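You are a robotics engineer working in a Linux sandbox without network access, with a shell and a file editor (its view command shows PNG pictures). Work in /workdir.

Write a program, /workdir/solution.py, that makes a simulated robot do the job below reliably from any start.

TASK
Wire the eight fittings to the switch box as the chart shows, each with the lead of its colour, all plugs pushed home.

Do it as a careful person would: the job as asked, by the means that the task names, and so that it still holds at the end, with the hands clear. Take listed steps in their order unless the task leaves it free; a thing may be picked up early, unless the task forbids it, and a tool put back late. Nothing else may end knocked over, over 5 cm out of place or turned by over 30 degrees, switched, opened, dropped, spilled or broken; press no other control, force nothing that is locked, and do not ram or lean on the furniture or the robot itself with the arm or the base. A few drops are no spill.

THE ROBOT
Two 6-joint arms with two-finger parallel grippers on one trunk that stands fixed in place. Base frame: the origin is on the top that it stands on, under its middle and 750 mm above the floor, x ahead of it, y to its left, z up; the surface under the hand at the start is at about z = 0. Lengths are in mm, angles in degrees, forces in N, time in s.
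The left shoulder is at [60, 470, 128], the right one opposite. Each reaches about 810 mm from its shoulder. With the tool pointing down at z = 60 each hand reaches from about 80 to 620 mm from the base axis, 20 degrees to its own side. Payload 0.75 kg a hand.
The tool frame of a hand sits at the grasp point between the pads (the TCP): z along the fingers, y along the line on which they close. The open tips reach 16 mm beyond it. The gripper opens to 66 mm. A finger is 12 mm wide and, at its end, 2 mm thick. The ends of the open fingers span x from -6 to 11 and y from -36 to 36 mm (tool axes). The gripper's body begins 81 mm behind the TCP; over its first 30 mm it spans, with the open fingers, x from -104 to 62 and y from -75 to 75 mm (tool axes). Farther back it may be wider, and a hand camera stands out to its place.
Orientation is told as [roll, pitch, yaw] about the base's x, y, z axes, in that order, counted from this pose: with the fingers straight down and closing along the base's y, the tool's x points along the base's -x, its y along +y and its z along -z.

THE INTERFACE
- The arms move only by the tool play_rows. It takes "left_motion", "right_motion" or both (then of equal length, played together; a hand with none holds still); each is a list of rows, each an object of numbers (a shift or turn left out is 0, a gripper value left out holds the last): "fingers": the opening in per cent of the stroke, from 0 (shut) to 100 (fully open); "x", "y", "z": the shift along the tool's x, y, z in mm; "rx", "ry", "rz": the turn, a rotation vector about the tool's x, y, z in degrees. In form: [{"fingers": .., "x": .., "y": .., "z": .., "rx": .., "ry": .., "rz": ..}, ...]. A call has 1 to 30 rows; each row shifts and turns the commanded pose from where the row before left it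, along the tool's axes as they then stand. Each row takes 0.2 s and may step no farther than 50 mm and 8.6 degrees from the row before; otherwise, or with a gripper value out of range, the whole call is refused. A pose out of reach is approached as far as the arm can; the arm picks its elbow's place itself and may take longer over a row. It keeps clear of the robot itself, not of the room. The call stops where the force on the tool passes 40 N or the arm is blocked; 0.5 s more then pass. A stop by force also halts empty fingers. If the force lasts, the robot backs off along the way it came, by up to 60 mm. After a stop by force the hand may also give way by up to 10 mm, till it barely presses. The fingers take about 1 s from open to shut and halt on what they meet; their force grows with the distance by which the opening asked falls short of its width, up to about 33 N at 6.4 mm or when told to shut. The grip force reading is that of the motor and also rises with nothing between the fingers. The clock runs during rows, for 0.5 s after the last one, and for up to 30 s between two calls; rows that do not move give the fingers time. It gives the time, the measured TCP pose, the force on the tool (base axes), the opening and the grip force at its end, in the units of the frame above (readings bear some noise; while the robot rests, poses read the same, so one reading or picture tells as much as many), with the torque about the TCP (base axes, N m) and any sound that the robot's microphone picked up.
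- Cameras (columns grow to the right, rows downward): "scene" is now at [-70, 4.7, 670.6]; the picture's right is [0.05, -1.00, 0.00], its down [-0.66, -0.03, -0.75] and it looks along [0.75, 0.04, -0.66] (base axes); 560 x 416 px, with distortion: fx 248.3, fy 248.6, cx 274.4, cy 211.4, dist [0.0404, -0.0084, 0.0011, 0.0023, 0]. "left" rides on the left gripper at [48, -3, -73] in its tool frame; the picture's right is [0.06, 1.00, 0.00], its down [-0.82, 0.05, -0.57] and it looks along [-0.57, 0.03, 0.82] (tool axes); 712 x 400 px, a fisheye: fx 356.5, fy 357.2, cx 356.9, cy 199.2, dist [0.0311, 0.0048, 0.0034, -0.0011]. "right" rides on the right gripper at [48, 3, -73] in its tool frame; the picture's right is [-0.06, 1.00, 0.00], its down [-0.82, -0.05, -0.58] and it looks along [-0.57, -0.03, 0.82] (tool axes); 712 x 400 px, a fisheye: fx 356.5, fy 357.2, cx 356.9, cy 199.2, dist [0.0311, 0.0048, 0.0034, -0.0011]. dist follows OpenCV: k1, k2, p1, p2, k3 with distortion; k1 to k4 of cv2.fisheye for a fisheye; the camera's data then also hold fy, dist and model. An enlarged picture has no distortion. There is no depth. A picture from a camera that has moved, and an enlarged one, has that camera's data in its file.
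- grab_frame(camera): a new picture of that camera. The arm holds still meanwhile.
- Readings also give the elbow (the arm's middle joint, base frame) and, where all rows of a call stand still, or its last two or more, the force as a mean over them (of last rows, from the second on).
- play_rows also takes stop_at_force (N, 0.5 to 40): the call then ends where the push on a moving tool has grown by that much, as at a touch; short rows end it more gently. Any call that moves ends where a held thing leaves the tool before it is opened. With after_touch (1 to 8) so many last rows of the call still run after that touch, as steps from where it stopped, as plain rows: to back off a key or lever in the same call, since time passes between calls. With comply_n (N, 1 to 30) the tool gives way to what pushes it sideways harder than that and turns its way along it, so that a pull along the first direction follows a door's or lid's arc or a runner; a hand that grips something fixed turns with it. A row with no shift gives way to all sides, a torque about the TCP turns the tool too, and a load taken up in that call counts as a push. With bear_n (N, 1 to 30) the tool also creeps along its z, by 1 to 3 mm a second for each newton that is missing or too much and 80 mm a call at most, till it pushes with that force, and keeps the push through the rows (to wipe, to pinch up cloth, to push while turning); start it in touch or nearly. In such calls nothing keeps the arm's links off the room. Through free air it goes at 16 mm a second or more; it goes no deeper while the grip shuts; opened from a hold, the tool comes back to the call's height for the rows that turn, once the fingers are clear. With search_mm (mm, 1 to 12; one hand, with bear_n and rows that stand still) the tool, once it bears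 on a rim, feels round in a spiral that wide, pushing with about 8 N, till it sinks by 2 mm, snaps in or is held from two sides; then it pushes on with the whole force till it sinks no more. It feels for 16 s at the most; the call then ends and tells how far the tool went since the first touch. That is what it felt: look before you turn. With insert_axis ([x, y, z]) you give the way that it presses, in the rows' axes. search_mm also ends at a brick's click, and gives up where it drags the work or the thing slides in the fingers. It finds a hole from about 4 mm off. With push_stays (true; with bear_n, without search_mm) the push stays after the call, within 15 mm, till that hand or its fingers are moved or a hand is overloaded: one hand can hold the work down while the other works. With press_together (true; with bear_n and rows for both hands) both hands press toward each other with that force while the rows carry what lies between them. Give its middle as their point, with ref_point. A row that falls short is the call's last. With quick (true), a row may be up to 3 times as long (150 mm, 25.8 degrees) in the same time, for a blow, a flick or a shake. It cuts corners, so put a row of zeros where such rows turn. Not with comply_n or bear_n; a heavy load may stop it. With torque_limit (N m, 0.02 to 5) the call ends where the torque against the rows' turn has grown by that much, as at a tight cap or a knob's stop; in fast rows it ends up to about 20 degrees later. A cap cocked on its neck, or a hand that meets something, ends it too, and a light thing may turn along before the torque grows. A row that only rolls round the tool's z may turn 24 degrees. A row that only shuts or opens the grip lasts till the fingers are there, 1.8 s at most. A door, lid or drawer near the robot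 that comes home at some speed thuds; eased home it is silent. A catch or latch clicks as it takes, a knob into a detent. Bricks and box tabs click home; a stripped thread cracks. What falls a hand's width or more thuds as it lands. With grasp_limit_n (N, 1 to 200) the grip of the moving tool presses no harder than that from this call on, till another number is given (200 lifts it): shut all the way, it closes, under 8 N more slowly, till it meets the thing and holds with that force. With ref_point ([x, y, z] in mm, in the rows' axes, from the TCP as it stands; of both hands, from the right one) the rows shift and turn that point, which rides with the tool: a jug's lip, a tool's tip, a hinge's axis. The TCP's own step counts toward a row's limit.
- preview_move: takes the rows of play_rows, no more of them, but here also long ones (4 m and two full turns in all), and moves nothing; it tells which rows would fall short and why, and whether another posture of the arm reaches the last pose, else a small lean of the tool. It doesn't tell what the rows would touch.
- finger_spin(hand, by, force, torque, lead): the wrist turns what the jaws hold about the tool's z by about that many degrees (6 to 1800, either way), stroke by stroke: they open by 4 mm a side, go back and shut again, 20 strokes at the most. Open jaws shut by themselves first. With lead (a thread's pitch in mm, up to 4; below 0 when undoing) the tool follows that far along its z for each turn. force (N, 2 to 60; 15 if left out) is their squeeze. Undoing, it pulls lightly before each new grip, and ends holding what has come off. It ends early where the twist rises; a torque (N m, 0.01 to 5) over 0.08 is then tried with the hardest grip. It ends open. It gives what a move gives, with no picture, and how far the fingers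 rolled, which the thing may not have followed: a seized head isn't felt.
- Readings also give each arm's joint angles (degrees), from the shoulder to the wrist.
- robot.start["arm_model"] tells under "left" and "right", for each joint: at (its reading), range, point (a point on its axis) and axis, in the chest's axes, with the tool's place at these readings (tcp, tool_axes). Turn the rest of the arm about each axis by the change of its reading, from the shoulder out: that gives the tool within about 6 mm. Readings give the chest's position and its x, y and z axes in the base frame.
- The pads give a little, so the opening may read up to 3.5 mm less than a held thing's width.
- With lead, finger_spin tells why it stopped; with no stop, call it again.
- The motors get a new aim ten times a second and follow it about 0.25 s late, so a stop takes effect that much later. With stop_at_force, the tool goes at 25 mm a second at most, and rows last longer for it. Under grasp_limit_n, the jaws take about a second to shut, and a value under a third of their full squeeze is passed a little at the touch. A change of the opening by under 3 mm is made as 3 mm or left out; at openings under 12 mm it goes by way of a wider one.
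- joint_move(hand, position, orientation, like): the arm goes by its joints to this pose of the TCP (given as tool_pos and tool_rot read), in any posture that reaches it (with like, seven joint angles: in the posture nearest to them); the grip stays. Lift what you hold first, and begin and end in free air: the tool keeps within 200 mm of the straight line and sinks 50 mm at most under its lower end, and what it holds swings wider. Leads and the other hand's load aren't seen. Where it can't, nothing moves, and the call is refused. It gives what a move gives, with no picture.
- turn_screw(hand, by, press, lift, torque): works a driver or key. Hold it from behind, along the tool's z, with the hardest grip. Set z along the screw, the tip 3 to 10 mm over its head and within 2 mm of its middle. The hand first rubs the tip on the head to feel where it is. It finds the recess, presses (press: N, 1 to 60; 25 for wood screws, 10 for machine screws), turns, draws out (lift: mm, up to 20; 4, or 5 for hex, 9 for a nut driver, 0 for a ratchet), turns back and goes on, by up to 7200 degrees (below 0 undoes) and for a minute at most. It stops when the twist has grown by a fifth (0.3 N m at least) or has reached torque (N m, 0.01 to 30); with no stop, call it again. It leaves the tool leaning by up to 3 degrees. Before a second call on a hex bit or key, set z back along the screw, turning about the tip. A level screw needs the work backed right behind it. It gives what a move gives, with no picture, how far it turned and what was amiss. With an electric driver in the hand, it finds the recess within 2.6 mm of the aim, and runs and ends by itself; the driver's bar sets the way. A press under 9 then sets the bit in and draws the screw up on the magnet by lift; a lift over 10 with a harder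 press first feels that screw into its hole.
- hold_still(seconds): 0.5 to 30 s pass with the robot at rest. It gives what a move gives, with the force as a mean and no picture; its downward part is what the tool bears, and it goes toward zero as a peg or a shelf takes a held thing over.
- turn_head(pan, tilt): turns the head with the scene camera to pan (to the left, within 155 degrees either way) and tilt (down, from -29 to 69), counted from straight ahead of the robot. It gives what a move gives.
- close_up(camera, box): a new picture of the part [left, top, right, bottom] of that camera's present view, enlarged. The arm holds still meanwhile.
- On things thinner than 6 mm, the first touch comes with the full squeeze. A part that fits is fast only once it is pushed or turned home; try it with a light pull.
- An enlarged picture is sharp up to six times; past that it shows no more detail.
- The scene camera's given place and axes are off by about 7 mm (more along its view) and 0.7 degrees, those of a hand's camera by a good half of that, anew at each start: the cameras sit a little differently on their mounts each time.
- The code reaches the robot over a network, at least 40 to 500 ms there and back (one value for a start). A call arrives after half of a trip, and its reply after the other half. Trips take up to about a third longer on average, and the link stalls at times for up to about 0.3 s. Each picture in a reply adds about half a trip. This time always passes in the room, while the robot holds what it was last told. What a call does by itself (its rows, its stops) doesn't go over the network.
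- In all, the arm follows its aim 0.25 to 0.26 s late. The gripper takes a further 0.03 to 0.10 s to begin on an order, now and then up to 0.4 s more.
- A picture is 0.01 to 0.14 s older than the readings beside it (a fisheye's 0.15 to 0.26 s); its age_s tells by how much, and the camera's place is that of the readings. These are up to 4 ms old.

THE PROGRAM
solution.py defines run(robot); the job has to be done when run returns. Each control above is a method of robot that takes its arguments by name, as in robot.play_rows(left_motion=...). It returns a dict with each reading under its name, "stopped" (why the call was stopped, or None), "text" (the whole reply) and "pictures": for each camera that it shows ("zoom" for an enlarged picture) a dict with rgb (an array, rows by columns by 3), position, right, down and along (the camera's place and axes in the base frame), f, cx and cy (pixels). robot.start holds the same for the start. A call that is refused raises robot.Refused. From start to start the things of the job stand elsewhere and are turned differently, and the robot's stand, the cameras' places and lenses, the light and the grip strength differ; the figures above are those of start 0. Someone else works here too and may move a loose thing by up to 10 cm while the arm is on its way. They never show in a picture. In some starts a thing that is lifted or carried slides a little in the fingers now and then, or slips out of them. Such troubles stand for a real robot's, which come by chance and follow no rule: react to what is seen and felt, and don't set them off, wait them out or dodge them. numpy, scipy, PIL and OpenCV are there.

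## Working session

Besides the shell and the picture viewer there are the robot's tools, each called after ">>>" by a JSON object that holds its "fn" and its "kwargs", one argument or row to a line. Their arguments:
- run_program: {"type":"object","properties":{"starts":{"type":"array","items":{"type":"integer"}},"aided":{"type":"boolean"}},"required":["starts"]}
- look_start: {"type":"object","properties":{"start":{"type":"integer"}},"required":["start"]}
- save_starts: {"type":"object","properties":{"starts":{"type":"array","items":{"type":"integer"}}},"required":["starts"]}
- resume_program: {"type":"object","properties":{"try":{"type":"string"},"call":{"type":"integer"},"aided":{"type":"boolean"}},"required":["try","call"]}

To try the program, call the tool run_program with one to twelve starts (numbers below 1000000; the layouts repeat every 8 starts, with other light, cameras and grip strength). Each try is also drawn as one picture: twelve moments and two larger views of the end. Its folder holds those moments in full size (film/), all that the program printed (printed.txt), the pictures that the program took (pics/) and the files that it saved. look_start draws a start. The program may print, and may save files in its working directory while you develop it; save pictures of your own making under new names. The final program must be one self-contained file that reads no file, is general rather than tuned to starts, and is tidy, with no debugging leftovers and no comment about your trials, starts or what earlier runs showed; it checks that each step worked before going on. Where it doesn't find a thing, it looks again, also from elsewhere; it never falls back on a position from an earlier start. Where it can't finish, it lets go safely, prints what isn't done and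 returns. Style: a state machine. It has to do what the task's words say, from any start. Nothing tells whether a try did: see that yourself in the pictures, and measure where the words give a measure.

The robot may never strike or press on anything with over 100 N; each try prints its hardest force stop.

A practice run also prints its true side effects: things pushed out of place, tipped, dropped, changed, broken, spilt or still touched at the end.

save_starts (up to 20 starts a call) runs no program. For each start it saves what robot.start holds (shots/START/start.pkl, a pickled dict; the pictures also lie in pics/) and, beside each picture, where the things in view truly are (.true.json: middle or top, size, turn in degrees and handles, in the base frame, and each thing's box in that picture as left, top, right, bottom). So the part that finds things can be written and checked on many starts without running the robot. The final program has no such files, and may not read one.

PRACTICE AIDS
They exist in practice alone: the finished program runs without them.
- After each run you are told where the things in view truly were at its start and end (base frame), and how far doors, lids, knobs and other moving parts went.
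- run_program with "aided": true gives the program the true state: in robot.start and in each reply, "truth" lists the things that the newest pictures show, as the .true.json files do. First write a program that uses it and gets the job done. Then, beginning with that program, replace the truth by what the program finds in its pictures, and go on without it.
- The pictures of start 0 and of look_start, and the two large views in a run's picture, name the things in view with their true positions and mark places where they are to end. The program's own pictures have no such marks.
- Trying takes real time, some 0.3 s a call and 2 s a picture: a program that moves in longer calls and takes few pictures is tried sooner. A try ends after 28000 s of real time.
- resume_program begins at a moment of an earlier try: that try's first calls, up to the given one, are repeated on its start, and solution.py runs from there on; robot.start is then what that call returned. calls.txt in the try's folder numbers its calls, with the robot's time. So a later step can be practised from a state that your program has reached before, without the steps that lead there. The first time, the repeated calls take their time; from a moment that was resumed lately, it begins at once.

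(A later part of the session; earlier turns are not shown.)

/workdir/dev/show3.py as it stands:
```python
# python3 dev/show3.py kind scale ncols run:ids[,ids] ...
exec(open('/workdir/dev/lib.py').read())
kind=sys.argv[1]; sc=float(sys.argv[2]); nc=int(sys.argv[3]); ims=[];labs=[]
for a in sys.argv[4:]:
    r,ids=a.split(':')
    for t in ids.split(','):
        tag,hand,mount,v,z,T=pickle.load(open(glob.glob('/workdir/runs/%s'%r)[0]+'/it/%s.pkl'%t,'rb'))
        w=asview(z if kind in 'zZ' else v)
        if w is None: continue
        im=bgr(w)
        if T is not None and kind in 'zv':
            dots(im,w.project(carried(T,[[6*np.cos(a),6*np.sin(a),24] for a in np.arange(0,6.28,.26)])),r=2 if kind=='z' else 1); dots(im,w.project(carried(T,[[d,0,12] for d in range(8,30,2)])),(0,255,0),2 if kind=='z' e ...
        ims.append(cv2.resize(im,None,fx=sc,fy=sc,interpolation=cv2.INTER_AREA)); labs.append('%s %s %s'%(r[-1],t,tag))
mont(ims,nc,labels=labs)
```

View /workdir/tmp/m.png

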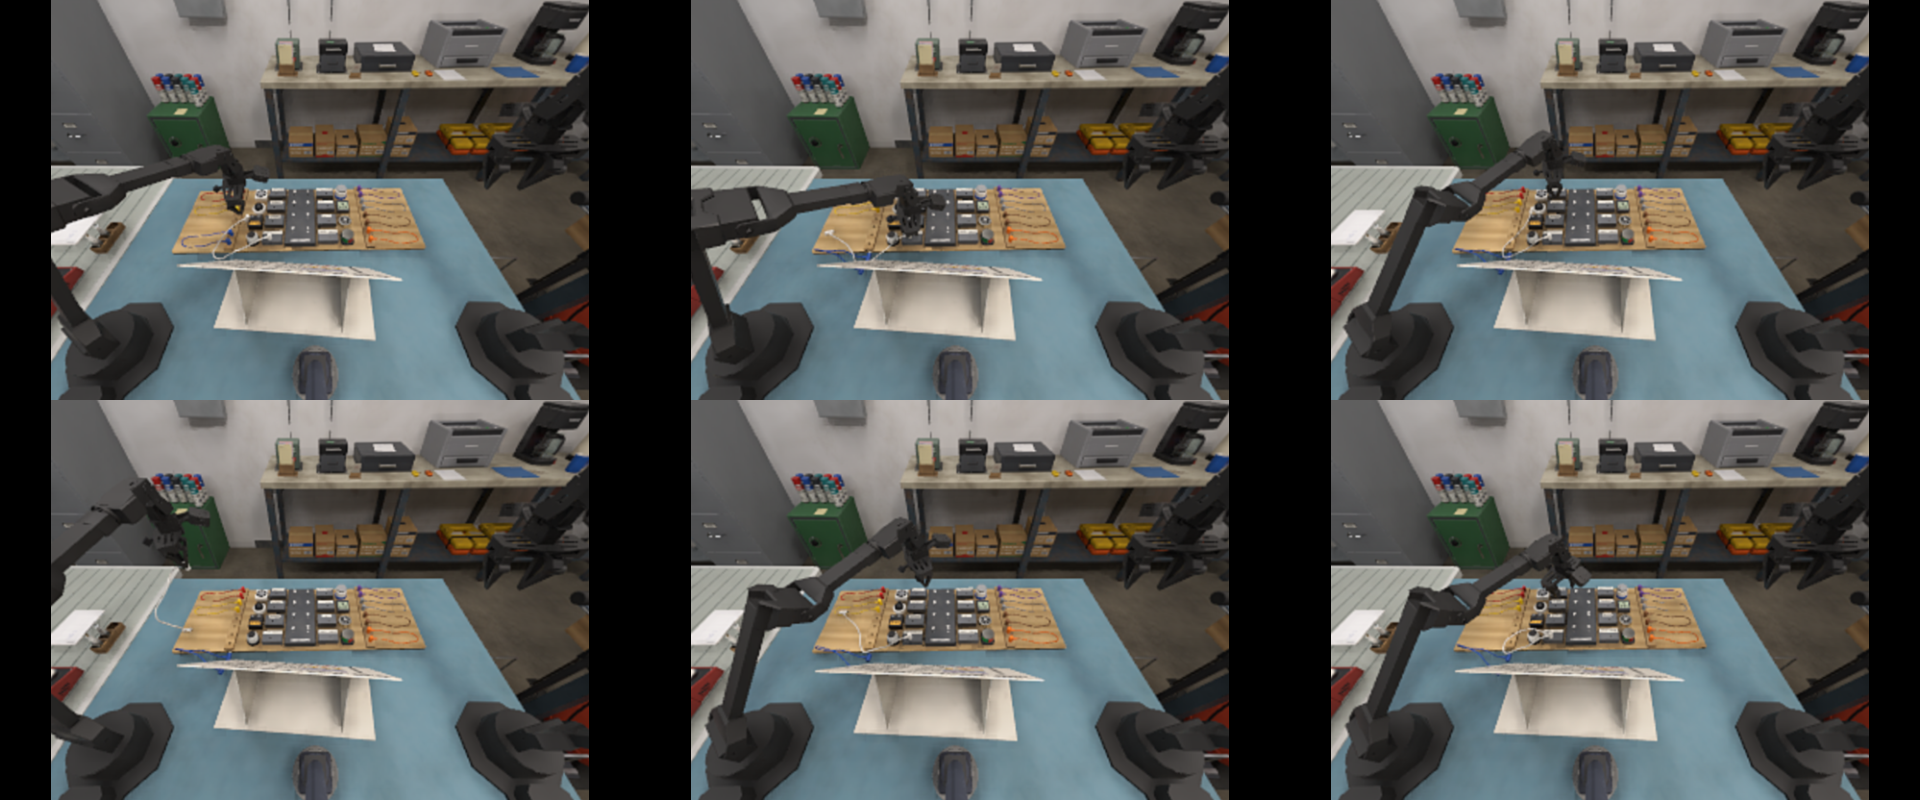

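```bash
cd /workdir; cat src/b_view.py src/c_marks.py src/e_plug.py
```

```text
# ---------------------------------------------------------------- pictures

class View:
    """A picture with its lens and its camera's pose T in some frame."""

    def __init__(self, picture):
        self.rgb = np.asarray(picture["rgb"], np.float32)
        self.grey = self.rgb.mean(2)
        self.model = picture.get("model")
        self.f = np.array([picture["f"], picture.get("fy", picture["f"])], float)
        self.c = np.array([picture["cx"], picture["cy"]], float)
        self.dist = np.array(picture.get("dist", []), float)
        axes = np.array([picture["right"], picture["down"], picture["along"]], float).T
        self.read = pose(picture["position"], Rot.from_matrix(axes).as_matrix())
        self.T = self.read

    def within(self, frame):
        """The same view with its pose told in a frame that has the given pose."""
        view = copy.copy(self)
        view.T = inverse(frame) @ self.T
        return view

    def project(self, points, T=None):
        T = self.T if T is None else T
        X = (np.asarray(points, float) - T[:3, 3]) @ T[:3, :3]
        if self.model == "fisheye":
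            r = np.hypot(X[..., 0], X[..., 1]) + 1e-9
            t = np.minimum(np.arctan2(r, X[..., 2]), 1.5)
            xy = X[..., :2] * (t * np.polyval([*self.dist[::-1], 1], t * t) / r)[..., None]
        else:
            xy = X[..., :2] / np.maximum(X[..., 2:], 1e-3)
            if self.model == "radial":
                k1, k2, p1, p2, k3 = self.dist
                x, y = np.moveaxis(np.clip(xy, -1.8, 1.8), -1, 0)
                r2 = x * x + y * y
                g = np.polyval([k3, k2, k1, 1], r2)
                xy = np.stack([x * g + 2 * p1 * x * y + p2 * (r2 + 2 * x * x),
                               y * g + 2 * p2 * x * y + p1 * (r2 + 2 * y * y)], -1)
        return xy * self.f + self.c

    def rays(self, pixels):
        K = np.array([[self.f[0], 0, self.c[0]], [0, self.f[1], self.c[1]], [0, 0, 1]])
        undo = cv2.fisheye.undistortPoints if self.model == "fisheye" else cv2.undistortPoints
        flat = undo(np.asarray(pixels, float).reshape(-1, 1, 2), K, self.dist if self.model else None)
        return unit(np.c_[flat[:, 0], np.ones(len(flat))] @ self.T[:3, :3].T)

    def at_height(self, pixels, z):
        rays = self.rays(pixels)
        return self.T[:3, 3] + rays * ((z - self.T[2, 3]) / rays[:, 2])[:, None]

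    def inside(self, pixels, margin=0):
        size = np.array(self.grey.shape[::-1])
        return np.all((pixels >= margin) & (pixels <= size - 1 - margin), -1)

    def sample(self, image, points):
        """The image's values where a 2-D array of points is seen."""
        pixels = self.project(points).astype(np.float32)
        return cv2.remap(image, pixels[..., 0], pixels[..., 1], cv2.INTER_LINEAR, borderMode=cv2.BORDER_REPLICATE)


def grid(centre, shape, scale, down=(1, 0, 0), right=(0, 1, 0)):
    """Points of a flat patch of the given shape, at scale pixels to the mm."""
    rows, columns = ((np.arange(n) - (n - 1) / 2) / scale for n in shape)
    return np.asarray(centre, float) + rows[:, None, None] * np.asarray(down) + columns[None, :, None] * np.asarray(right)


def peaks(scores, count, apart):
    """The best places of a score map, from its middle and to a fraction of a pixel, each with its score."""
    scores, found = scores.copy(), []
    for _ in range(count):
        i, j = np.unravel_index(np.argmax(scores), scores.shape)
        if 0 < i < scores.shape[0] - 1 and 0 < j < scores.shape[1] - 1:
            lines = scores[i - 1:i + 2, j], scores[i, j - 1:j + 2]
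            fine = [(c - a) / (2 * max(2 * b - a - c, 1e-6)) for a, b, c in lines]
            found.append((np.array([i, j]) + fine - (np.array(scores.shape) - 1) / 2, float(scores[i, j])))
        scores[max(i - apart, 0):i + apart + 1, max(j - apart, 0):j + apart + 1] = -1
    return found


# Bold sans lettering as strokes: advance, then lines of x,y in hundredths of the font's size
# (capitals are 69 high). A line that begins with ~ is drawn as a smooth curve.
GLYPHS = {
    " ": (28, ""),
    "A": (72, "8,-4 35,70|37,70 64,-4|20,23 52,23"),
    "B": (72, "14,-9 14,78|~14,63 44,63 57,60 57,41 44,36 14,36|~14,36 46,36 61,31 61,9 46,5 14,5"),
    "C": (72, "~62,50 56,64 22,66 11,48 11,21 22,3 55,4 63,20"),
    "D": (72, "14,-9 14,78|~14,63 36,63 61,58 61,11 38,6 14,6"),
    "E": (67, "14,-9 14,78|14,63 56,63|14,35 53,35|14,6 58,6"),
    "F": (61, "14,-9 14,78|14,63 55,63|14,33 52,33"),
    "G": (78, "~63,51 57,64 22,66 11,48 11,21 22,3 52,3 64,13|64,13 64,31 44,31"),
    "H": (72, "14,-9 14,78|58,-9 58,78|14,35 58,35"),
    "I": (28, "14,-9 14,78"),
    "L": (61, "14,-9 14,78|14,6 53,6"),
    "M": (83, "13,-9 13,78|70,-9 70,78|19,70 42,2 65,70"),
    "N": (72, "13,-9 13,78|59,-9 59,78|15,70 57,-1"),
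    "O": (78, "~39,64 22,64 11,48 11,21 22,5 39,5|~39,64 56,64 66,48 66,21 56,5 39,5"),
    "P": (67, "14,-9 14,78|~14,63 42,63 56,59 56,35 42,30 14,30"),
    "R": (72, "14,-9 14,78|~14,63 45,63 59,59 59,37 45,32 14,32|42,31 64,-4"),
    "S": (67, "~54,53 50,64 18,65 10,49 20,39 47,32 58,22 51,4 15,4 10,16"),
    "T": (61, "30,-9 30,63|6,63 55,63"),
    "U": (72, "~13,78 13,24 16,4 55,4 59,24 59,78"),
    "W": (94, "7,73 26,-2|27,-2 47,70 67,-2|68,-2 87,73"),
    "X": (67, "10,73 60,-4|57,73 6,-4"),
    "Y": (67, "7,73 33,30 60,73|33,30 33,-9"),
    "1": (56, "30,78 30,5|11,5 48,5|28,64 12,53"),
    "2": (56, "~10,53 14,65 40,65 45,47 34,35 16,21 10,5|10,5 47,5"),
    "3": (56, "~10,54 15,65 40,65 45,48 36,36 25,35|~25,35 38,35 47,26 43,4 15,4 9,16"),
    "4": (56, "39,-9 39,78|36,68 6,20|6,19 49,19"),
    "5": (56, "44,64 15,64 13,35|~13,35 26,42 44,40 47,16 38,4 15,4 10,14"),
    "6": (56, "~44,57 38,66 17,64 10,44 10,20 17,4 39,4 46,18 42,38 22,41 12,28"),
    "7": (56, "9,63 45,63|~45,61 32,42 23,18 23,-9"),
    "8": (56, "~28,36 13,41 11,58 20,65 36,65 45,58 43,41 28,36|~28,36 11,31 8,12 18,4 38,4 48,12 45,31 28,36"),
}


def lettering(text, width, height, scale):
    """Coverage (0 to 1) of a text that fills width x height mm (one may be None), at scale pixels to the mm."""
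    canvas = np.zeros((69 * 2, 200 * len(text)), np.uint8)
    left = 0
    for letter in text:
        advance, strokes = GLYPHS[letter]
        for stroke in filter(None, strokes.split("|")):
            line = np.array([p.split(",") for p in stroke.lstrip("~").split()], float)
            for _ in range(3 * stroke.startswith("~")):
                cut = np.stack([0.75 * line[:-1] + 0.25 * line[1:], 0.25 * line[:-1] + 0.75 * line[1:]], 1)
                line = np.vstack([line[0], cut.reshape(-1, 2), line[-1]])
            points = np.round((line * [1, -1] + [left, 69]) * 2).astype(np.int32)
            cv2.polylines(canvas, [points], False, 255, 25)
        left += advance
    inked = np.flatnonzero(canvas.any(0))
    canvas = canvas[:, inked[0]:inked[-1] + 1].astype(np.float32) / 255
    aspect = canvas.shape[1] / canvas.shape[0]
    width, height = width or height * aspect, height or width / aspect
    return cv2.resize(canvas, (round(width * scale), round(height * scale)), interpolation=cv2.INTER_AREA)


# ---------------------------------------------------------------- marks on the board

MARK_SCALE = 4


def label_picture(text, width, text_width):
    """A white label with its text, on a rim of the grey block."""
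    ink = lettering(text, text_width, None, MARK_SCALE)
    rim = round(1.5 * MARK_SCALE)
    plate = np.ones((round(13.2 * MARK_SCALE), round(width * MARK_SCALE)), np.float32)
    i, j = (np.array(plate.shape) - ink.shape) // 2
    plate[i:i + ink.shape[0], j:j + ink.shape[1]] -= 0.85 * ink
    return np.pad(plate, rim, constant_values=0.3)


def board_marks():
    """The printed marks, each as (place, picture): whole ones, and ones cut into short pieces."""
    whole = [(np.array([-123.1, -0.3, PANEL_Z]), np.pad(lettering("SWITCH BOX", 61.8, None, MARK_SCALE), 8))]
    for name, place in SOCKETS.items():
        if name in FITTINGS:
            side, k, _, width, text_width = FITTINGS[name]
            whole.append((np.array([-90.2 + 70 * k, 94 * side, PANEL_Z]), label_picture(name, width, text_width)))
        else:
            digit = np.pad(lettering(name, None, 12.3, MARK_SCALE), 12)
            whole.append((np.array([place[0] + 17.8, place[1] - 0.3, PANEL_Z]), digit))
    pieces = []
    for place, picture in whole:
        count = max(1, round(picture.shape[1] / MARK_SCALE / 20))
        cuts = np.linspace(0, picture.shape[1], count + 1).round().astype(int)
        for a, b in zip(cuts, cuts[1:]):
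            pieces.append((place + [0, (a + b - picture.shape[1]) / 2 / MARK_SCALE, 0], picture[:, a:b]))
    return whole, pieces


WHOLE_MARKS, SHORT_MARKS = board_marks()


def find_mark(view, place, picture, radius, count=1, scale=MARK_SCALE, blur=0.0):
    """Where, within the radius, a mark seems to lie if the view's pose is right, with the scores."""
    pixels = view.project([place, place + [1, 0, 0], place + [0, 1, 0]])
    if not view.inside(pixels[0], 6):
        return []
    footprint = length(np.linalg.pinv((pixels[1:] - pixels[0]).T))
    if footprint.max() > 2.2:
        return []
    sigma = np.hypot(0.8 * footprint, blur) * scale
    picture = cv2.resize(picture, None, fx=scale / MARK_SCALE, fy=scale / MARK_SCALE, interpolation=cv2.INTER_AREA)
    picture = cv2.GaussianBlur(picture, (0, 0), sigmaX=sigma[1], sigmaY=sigma[0])
    patch = view.sample(view.grey, grid(place, np.array(picture.shape) + 2 * int(radius * scale), scale))
    if blur:
        patch = cv2.GaussianBlur(patch, (0, 0), blur * scale)
    scores = cv2.matchTemplate(patch, picture, cv2.TM_CCOEFF_NORMED)
    return [(place + [*(offset / scale), 0], score) for offset, score in peaks(scores, count, int(6 * scale))]


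def agreeing_marks(view, radius, marks=WHOLE_MARKS):
    """Marks, looked for far and wide, that fit one shift and turn of what bears them: (places, pixels)."""
    found = [(place, seen, score) for place, picture in marks
             for seen, score in find_mark(view, place, picture, radius, 3, 1, 1.0) if score > 0.55]
    if not found:
        return np.zeros((0, 3)), np.zeros((0, 2))
    places, seen, scores = map(np.array, zip(*found))
    a, b = places[:, :2] @ [1, 1j], seen[:, :2] @ [1, 1j]
    best = np.zeros(len(a), bool)
    for i, j in itertools.combinations(range(len(a)), 2):
        if abs(a[i] - a[j]) > 45:
            factor = (b[i] - b[j]) / (a[i] - a[j])
            agree = np.abs(b[i] + factor * (a - a[i]) - b) < 6
            if abs(factor - 1) < 0.3 and (scores - 0.4) @ agree > (scores - 0.4) @ best:
                best = agree
    return places[best], view.project(seen[best])


def near_marks(view, radius):
    """Pieces of marks found close to where they are expected: (places, pixels)."""
    found = [(place, seen) for place, picture in SHORT_MARKS
             for seen, score in find_mark(view, place, picture, radius) if score > 0.78]
    places, seen = np.array(found).reshape(-1, 2, 3).transpose(1, 0, 2)
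    return places, view.project(seen)


def fingertip_shift(view, grey, mount):
    """How far the open fingertips lie from where the camera's given mount puts them, with a score."""
    tips, pixels, scores = [], [], []
    half, reach = np.array([25, 30]), 60
    for side in (-1, 1):
        outline = FINGER_OUTLINE * [1, side, 1]
        tip = outline[1:3].mean(0)
        line = np.concatenate([np.linspace(a, b, 8) for a, b in zip(outline, outline[1:])])
        middle = view.project(tip, mount).round().astype(int)
        shape = np.full(4 * (2 * half[::-1] + 1), 255, np.uint8)
        cv2.fillPoly(shape, [np.round((view.project(line, mount) - middle + half + 0.5) * 4 - 0.5).astype(np.int32)], 0)
        shape = cv2.resize(shape, 2 * half + 1, interpolation=cv2.INTER_AREA).astype(np.float32)
        patch = cv2.getRectSubPix(grey, 2 * (half + reach) + 1, middle.astype(float))
        dark = np.percentile(patch, 6)
        patch = np.clip(patch, dark + 10, dark + 50)
        match = cv2.matchTemplate(patch, cv2.GaussianBlur(shape, (0, 0), 1), cv2.TM_CCOEFF_NORMED)
        offset, score = (peaks(match, 1, 3) or [(np.zeros(2), 0.0)])[0]
        tips.append(tip)
        pixels.append(view.project(tip, mount) + offset[::-1])
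        scores.append(score)
    fit = least_squares(lambda shift: (view.project(np.array(tips) + shift, mount) - pixels).ravel(), np.zeros(3))
    return fit.x, min(scores) if np.abs(fit.fun).max() < 3 else 0.0


def board_in(view, middle):
    """The board's pose in the base frame, from a view that has it somewhere near the middle, or None."""
    best = (6, None)
    for yaw in (0, 12, -12, 24, -24):
        guess = upright(middle * [1, 1, 0], yaw)
        places, pixels = agreeing_marks(view.within(guess), 170)
        if len(places) > best[0]:
            seen = view.at_height(pixels, PANEL_Z)
            factor, shift = np.polyfit(places[:, :2] @ [1, 1j], seen[:, :2] @ [1, 1j], 1)
            best = len(places), upright([shift.real, shift.imag, 0], np.degrees(np.angle(factor)))
    return best[1]


def refitted(view, T, places, pixels, leeway):
    """The pose, near T, of something whose marks a view shows at these pixels."""
    def misfit(step):
        return np.r_[(view.project(carried(nudged(T, step), places)) - pixels).ravel(), step / np.array(leeway)]

    return nudged(T, least_squares(misfit, np.zeros(6), loss="soft_l1").x)

# ---------------------------------------------------------------- colours

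def white_in(view):
    """The colour that the labels' white has in a view of the board."""
    points = np.concatenate([grid(place, (10, 30), 1) for place, _ in WHOLE_MARKS if abs(place[1]) > 50])
    return np.percentile(view.sample(view.rgb, points)[view.inside(view.project(points))], 85, axis=0)


def unlike(shares, colour):
    """How far colours, given as shares of white, are from that of a lead."""
    seen, known = np.log(np.asarray(shares) + 0.05), np.log(np.array(COLOURS[colour]) + 0.05)
    brighter = (seen - known).mean(-1)
    return np.hypot(length(seen - known - brighter[..., None]), 0.7 * brighter)


def racked_leads(view):
    """The two holes of the rails that each lead stands in, by its colour, and the worst misfit of a colour."""
    seen = []
    for place in RAILS.values():
        faces = grid(place + BARREL_HEIGHT * UP, (7, 7), 1), grid(place + MIDDLE - [BARREL_RADIUS, 0, 0], (9, 5), 1, UP)
        seen.append(sum(np.median(view.sample(view.rgb, face), (0, 1)) for face in faces))
    shares = seen / np.mean(seen, 0) * np.mean(list(COLOURS.values()), 0)
    misfits = np.repeat([unlike(shares, colour) for colour in COLOURS], 2, 0)
    ends, holes = linear_sum_assignment(misfits ** 2)
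    pairs = [[list(RAILS)[k] for k in pair] for pair in holes.reshape(-1, 2)]
    return dict(zip(COLOURS, pairs)), misfits[ends, holes].max()


def likeness(shares, colour):
    """How well (0 to 1) colours, given as shares of white, pass for that of a lead in light or shade."""
    known = np.array(COLOURS[colour], np.float32)
    parts = np.stack([known, known ** 2 / known.max()])
    weights = np.clip(shares @ unit(parts).T / length(parts), 0.3, 1.25)
    misfits = length(shares[..., None, :] - weights[..., None] * parts) / (weights * length(parts))
    return np.exp(-(misfits.min(-1) / 0.16) ** 2).astype(np.float32)


# ---------------------------------------------------------------- a plug's pose

CONES = [  # barrel, pin and boot: the two ends (x, y, z, radius), the points to a side, and how sharp these are
    (np.array([[0, 0, 1, BARREL_RADIUS], [0, 0, 21.5, BARREL_RADIUS]]), 14, 0.12),
    (np.array([[0, 0, -6.5, 2.8], [0, 0, -1, 2.8]]), 4, 0.3),
    (np.array([[8, 0, BOOT_HEIGHT, 4.1], [19, 0, BOOT_HEIGHT, 3.0]]), 8, 0.12),
]
RIMS = [(BARREL_HEIGHT, TOP_RADIUS, 48, 1.0), (0, BARREL_RADIUS, 28, 0.4)]  # height, radius, points, sharpness
CORE = np.vstack([[(x, y, z) for x, y in ((3, 3), (3, -3), (-3, 3), (-3, -3)) for z in range(2, 23, 4)],
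                  [(x, 0, BOOT_HEIGHT) for x in range(9, 25, 2)]])


def in_plug(points):
    x, y, z = np.moveaxis(points, -1, 0)
    barrel = (np.hypot(x, y) < np.minimum(BARREL_RADIUS, TOP_RADIUS + (BARREL_HEIGHT - z) / 2) - 0.15) & (np.abs(z - 12) < 11.9)
    return barrel | ((np.hypot(y, z - BOOT_HEIGHT) < 4.7 - 0.1 * x) & (np.abs(x - 10) < 10))


def outline(view, plug):
    """The points of a plug's outline that a view can show, in its own frame, their normals in the picture and sharpness."""
    eye, lines = carried(inverse(plug), view.T[:3, 3]), []
    for ends, count, sharp in CONES:
        axis = np.linspace(*ends, count)
        for side in (-1, 1):
            out = side * unit(np.cross(ends[1, :3] - ends[0, :3], eye - axis[:, :3]))
            points = axis[:, :3] + axis[:, 3:] * out
            lines.append((points, np.gradient(points, axis=0), out, np.full(count, sharp)))
    for height, radius, count, sharp in RIMS:
        angles = np.linspace(0, 2 * np.pi, count, endpoint=False)
        out = np.c_[np.cos(angles), np.sin(angles), np.zeros(count)]
        lines.append((height * UP + radius * out, np.cross(UP, out), out, np.full(count, sharp)))
    points, along, out, sharp = (np.concatenate(part) for part in zip(*lines))
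    sight = points + np.array([0.7, 1.5, 3, 5, 8, 12, 17, 24])[:, None, None] * unit(eye - points)
    edge_on = (np.abs(unit(eye - points)[:, 2]) < 0.08) & (np.sum(out * (eye - points), 1) < -1)
    shown = ~in_plug(sight).any(0) & ~edge_on
    pixels, ahead, beyond = view.project(carried(plug, [points[shown], (points + along / 4)[shown], (points + out)[shown]]))
    normals = unit(ahead - pixels)[:, ::-1] * [1, -1]
    return points[shown], normals * np.sign(np.sum(normals * (beyond - pixels), 1))[:, None], sharp[shown]


class Edges:
    """How strongly a picture's colour steps across given lines; smooth shading does not count."""

    def __init__(self, view, blur):
        logs = np.log(view.rgb + 25)
        self.slopes = [[cv2.Sobel(cv2.GaussianBlur(logs, (0, 0), sigma), -1, *order) * blur / 8 for order in ((1, 0), (0, 1))]
                       for sigma in (blur, 3.5 * blur)]

    def across(self, pixels, normals):
        """The strength (0 to 1) of edges at a 2-D array of pixels."""
        at, u, v = pixels.astype(np.float32), normals[..., :1], normals[..., 1:]
        (x, y), (wide_x, wide_y) = ([cv2.remap(slope, at, None, cv2.INTER_LINEAR) for slope in pair] for pair in self.slopes)
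        return np.tanh(np.maximum(length(x * u + y * v) - length(y * u - x * v) - length(wide_x * u + wide_y * v), 0) / 0.02)


def scale_at(view, plug):
    """Pixels to the mm in an enlarged picture."""
    return view.f[0] / length(carried(plug, MIDDLE) - view.T[:3, 3])


def leniently(points, edges, colours):
    """A score from the mean edge strength at chosen points of an outline, and the mean likeness at chosen ones of the core."""
    return edges(slice(None)) * (0.5 + 0.5 * colours(slice(None)))


def strictly(points, edges, colours):
    """The like, but low unless boot, top and barrel all show."""
    boot, top = points[:, 0] > 7.5, points[:, 2] > 23
    parts = [edges(part) if part.sum() > 2 else 0.3 for part in (boot, top, ~boot & ~top)]
    return np.cbrt(parts[0] * parts[1] * parts[2] * colours(CORE[:, 0] > 7.5) * colours(CORE[:, 0] < 7.5))


def matches(view, colour, guesses, reach, step, judge):
    """The guesses, each moved across the view by up to reach mm to where it fits best, and their scores."""
    pitch, span = step * scale_at(view, guesses[0]), int(reach / step)
    edges, like = Edges(view, 0.8 * pitch), likeness(cv2.GaussianBlur(view.rgb, (0, 0), pitch) / view.white, colour)
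    pixels = np.stack(np.meshgrid(*(np.arange(0, size - 1, pitch) for size in view.grey.shape[::-1])), -1)
    maps = [edges.across(pixels, direction(22.5 * k)[:2]) for k in range(8)]
    maps.append(cv2.remap(like, pixels.astype(np.float32), None, cv2.INTER_LINEAR))
    maps = np.pad(np.array(maps, np.float32), ((0, 0), (span + 100,) * 2, (span + 100,) * 2), constant_values=0.2)

    def mean_over(points, layers):
        cells = np.clip(np.round(view.project(points) / pitch).astype(int), -99, np.array(pixels.shape[1::-1]) + 98) + 100
        total = np.zeros((2 * span + 1, 2 * span + 1), np.float32)
        for (j, i), k in zip(cells, layers):
            total += maps[k, i:i + 2 * span + 1, j:j + 2 * span + 1]
        return total / len(cells)

    poses, best, eye = [], [], view.T[:3, 3]
    for guess in guesses:
        points, normals, _ = outline(view, guess)
        layers = np.round(heading(normals.T) / 22.5).astype(int) % 8
        scores = judge(points, lambda part: mean_over(carried(guess, points[part]), layers[part]),
                       lambda part: mean_over(carried(guess, CORE[part]), itertools.repeat(8)))
        shift = (np.array(np.unravel_index(scores.argmax(), scores.shape))[::-1] - span) * pitch
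        middle = carried(guess, MIDDLE)
        swing = turn(np.degrees(np.cross(unit(middle - eye), view.rays(view.project(middle) + shift)[0])))
        poses.append(pose(eye, swing) @ pose(-eye) @ guess)
        best.append(scores.max())
    return np.array(poses), np.array(best)


def likely_poses(view, colour, guesses, reach, step=0.4):
    poses, scores = matches(view, colour, guesses, reach, step, leniently)
    return list(poses[np.argsort(-scores)])


def fitted(views, edges, plug, expected, leeway, bands=(1.2, 1.0, 0.8, 0.6, 0.45, 0.3, 0.25, 0.25)):
    """A plug's pose drawn onto the edges in the views, and how much of its outline shows there (0 to 1)."""
    for band in bands:
        rows, errors, shown = [np.diag(1 / leeway)], [gap(plug, expected) / leeway], []
        for view, edge in zip(views, edges):
            points, normals, sharp = outline(view, plug)
            pixels, scale = view.project(carried(plug, points)), scale_at(view, plug)
            inside = view.inside(pixels, 8)
            offsets = np.linspace(-band, band, 29)
            strength = edge.across(pixels + offsets[:, None, None] * scale * normals, normals)
            weights = strength ** 4 * (np.abs(np.arange(29)[:, None] - strength.argmax(0)) < 6) + 1e-12
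            error = offsets @ weights / weights.sum(0)
            trust = sharp * inside * np.minimum(strength.max(0) * 2, 1) / np.hypot(0.4 * band, error)
            moved = view.project([carried(nudged(plug, step), points) for step in np.eye(6) / 10])
            rows.append((np.sum((moved - pixels) * normals, 2) * 10 / scale * trust).T)
            errors.append(error * trust)
            shown += list(strength[7:22].max(0)[inside])
        plug = nudged(plug, np.linalg.lstsq(np.vstack(rows), np.concatenate(errors), rcond=None)[0])
    return plug, float(np.sum(shown) / max(len(shown), 50 * len(views)))


def varied(plug, turns, shifts=(np.zeros(3),)):
    """The pose turned about the middle of the plug's top and shifted, in all the given ways."""
    return [pose(shift) @ swung(plug, BARREL_HEIGHT * UP, vector) for vector in turns for shift in shifts]


def best_fit(views, starts, expected, leeway):
    """The plug's pose that suits the enlarged pictures best, from any of the starts, and its score (0 to 1).

    The leeway tells by how much it is likely to be shifted and turned from the expected pose.
    """
    edges = [Edges(view, max(1.2, 0.1 * scale_at(view, starts[0]))) for view in views]
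    fits = []
    for size in (2, 1, 0):
        fits += [fitted(views, edges, start, expected, np.array(leeway)) for start in starts]
        best = max(fits, key=lambda fit: fit[1])
        sight = (best[0][:3, 3] - views[0].T[:3, 3]) / 50
        starts = varied(best[0], np.vstack([np.eye(3), -np.eye(3)]) * 5 * size) + varied(best[0], [0 * UP], [size * sight, -size * sight])
        if best[1] > 0.86:
            break
    return best


def held_plug(zoom, colour, expected, hand, swing=24):
    """The pose of a plug in the fingers, where it may have slid and swung, and its score."""
    guesses = varied(expected, np.outer(np.arange(-swing, swing + 1, 4), hand[:3, 1]), np.outer([-6, -3, 0, 3, 6], zoom.T[:3, 2]))
    return best_fit([zoom], [expected] + likely_poses(zoom, colour, guesses, 10)[:6], expected, [2, 2, 2, 5, 5, 10])


def standing_plug(zooms, colour, place):
    """The pose of a plug that stands in a hole, however it is turned and though it may lean, and its score."""
    leans = [np.zeros(3)] + [lean * direction(azimuth) for lean in (14, 28) for azimuth in range(0, 360, 45)]
    guesses = [pose(place + length(lean) / 5 * UP, turn(lean) @ turn(azimuth * UP)) for lean in leans for azimuth in range(0, 360, 15)]
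    starts = [start for zoom in zooms for start in likely_poses(zoom, colour, guesses, 8, 0.6)[:4]]
    return best_fit(zooms, starts, pose(place + UP), [0.7, 0.7, 2, 1e3, 1e3, 1e3])


def any_way_round(middle):
    """Poses of a plug with its middle at a place, in all the ways that it can come to rest."""
    turns = [turn(lean * direction(azimuth)) @ turn(roll * UP) for lean in range(0, 121, 20) for roll in range(0, 360, 24)
             for azimuth in np.linspace(0, 360, max(1, round(18 * np.sin(np.radians(lean)))), endpoint=False)]
    return [pose(middle - R @ MIDDLE, R) for R in turns if R[2, 0] > -0.7]


def without(view, plugs):
    """The view with these plugs blotted out."""
    view = copy.copy(view)
    view.rgb = view.rgb.copy()
    for plug in plugs:
        ends = view.project(carried(plug, [4 * UP, 21 * UP]))
        if view.inside(ends, -100).all():
            cv2.line(view.rgb, *ends.astype(int).tolist(), (0, 0, 0), int(14 * scale_at(view, plug)))
    return view


def rating(view, edge, colour, plug):
    """How surely (0 to 1) a view shows a plug of this colour at the pose."""
    points, normals, _ = outline(view, plug)
    offsets = np.linspace(-0.4, 0.4, 5)[:, None, None] * scale_at(view, plug)
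    strength = edge.across(view.project(carried(plug, points)) + offsets * normals, normals).max(0)
    like = likeness(view.sample(view.rgb, carried(plug, CORE)[None])[0] / view.white, colour)
    return strictly(points, lambda part: strength[part].mean(), lambda part: like[part].mean())


def settled(views, colour, starts):
    """Rough poses of a plug drawn onto the edges in the views, each with its rating, the best first."""
    coarse, fine = ([Edges(view, max(1.2, blur * scale_at(view, starts[0]))) for view in views] for blur in (0.7, 0.1))
    fits, leeway = [], np.array([12, 12, 12, 30, 30, 30])
    for start in starts:
        plug = fitted(views, coarse, start, start, leeway, (3, 2.5, 2, 1.5))[0]
        plug = fitted(views, fine, plug, start, leeway, (1.5, 1.2, 1, 0.7, 0.5, 0.3))[0]
        fits.append((plug, np.mean([rating(view, edge, colour, plug) for view, edge in zip(views, fine)])))
    return sorted(fits, key=lambda fit: -fit[1])


def spread_out(poses, most):
    """The first of these poses of a plug, with no more than the given number at any one place."""
    kept = []
    for plug in poses:
        if len(kept) < 60 and sum(length(carried(plug, MIDDLE) - carried(other, MIDDLE)) < 18 for other in kept) < most:
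            kept.append(plug)
    return kept


def sightings(zoom, colour):
    """The places in a wide view where a loose plug may be, the likeliest first."""
    spots = zoom.at_height(np.array(list(itertools.product((1, 3, 5), repeat=2))) / 6 * zoom.grey.shape[::-1], PANEL_Z)
    poses, scores = map(np.concatenate, zip(*(matches(zoom, colour, any_way_round(spot), 34, 1.0, strictly) for spot in spots)))
    fits = settled([zoom], colour, spread_out(poses[np.argsort(-scores)], 4))
    likely = spread_out([plug for plug, score in fits if score > max(0.42, fits[0][1] - 0.12)], 1)
    return [zoom.at_height(zoom.project(carried(plug, MIDDLE)), PANEL_Z)[0] for plug in likely]


def loose_plug(zooms, colour, middle):
    """The pose of a plug that two or more views show somewhere near a place, and its rating."""
    eyes = np.array([zoom.T[:3, 3] for zoom in zooms])[:, None]
    for reach in (32, 6):
        poses, scores = map(np.array, zip(*(matches(zoom, colour, any_way_round(middle), reach, 0.9, strictly) for zoom in zooms)))
        rays = unit(poses[..., :3, :] @ [*MIDDLE, 1] - eyes)
        across = np.eye(3) - rays[..., None] * rays[..., None, :]
        middles = np.linalg.solve(across.sum(0) + 1e-4 * np.eye(3), (across @ eyes[..., None]).sum(0))[..., 0]
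        apart = length((across @ (middles - eyes)[..., None])[..., 0]).mean(0)
        order = np.argsort(np.minimum(apart / 30, 0.3) - scores.mean(0))[:16]
        middle = np.clip(middles[order[0]], middle - 45, middle + 45)
    starts = [pose(middles[k] - poses[0, k, :3, :3] @ MIDDLE, poses[0, k, :3, :3]) for k in order]
    best = settled(zooms, colour, starts)[0][0]
    turns = [np.zeros(3), *(angle * axis for axis in best[:3, :3].T for angle in (-20, 20, 180))]
    return settled(zooms, colour, [swung(best, MIDDLE, vector) for vector in turns])[0]
```

```bash
cd /workdir; python3 dev/show3.py V 0.9 3 028_start207:185,189,190,262,271,276 028_start303:50,54,134,214,229,230
```

```text
(no output)
```

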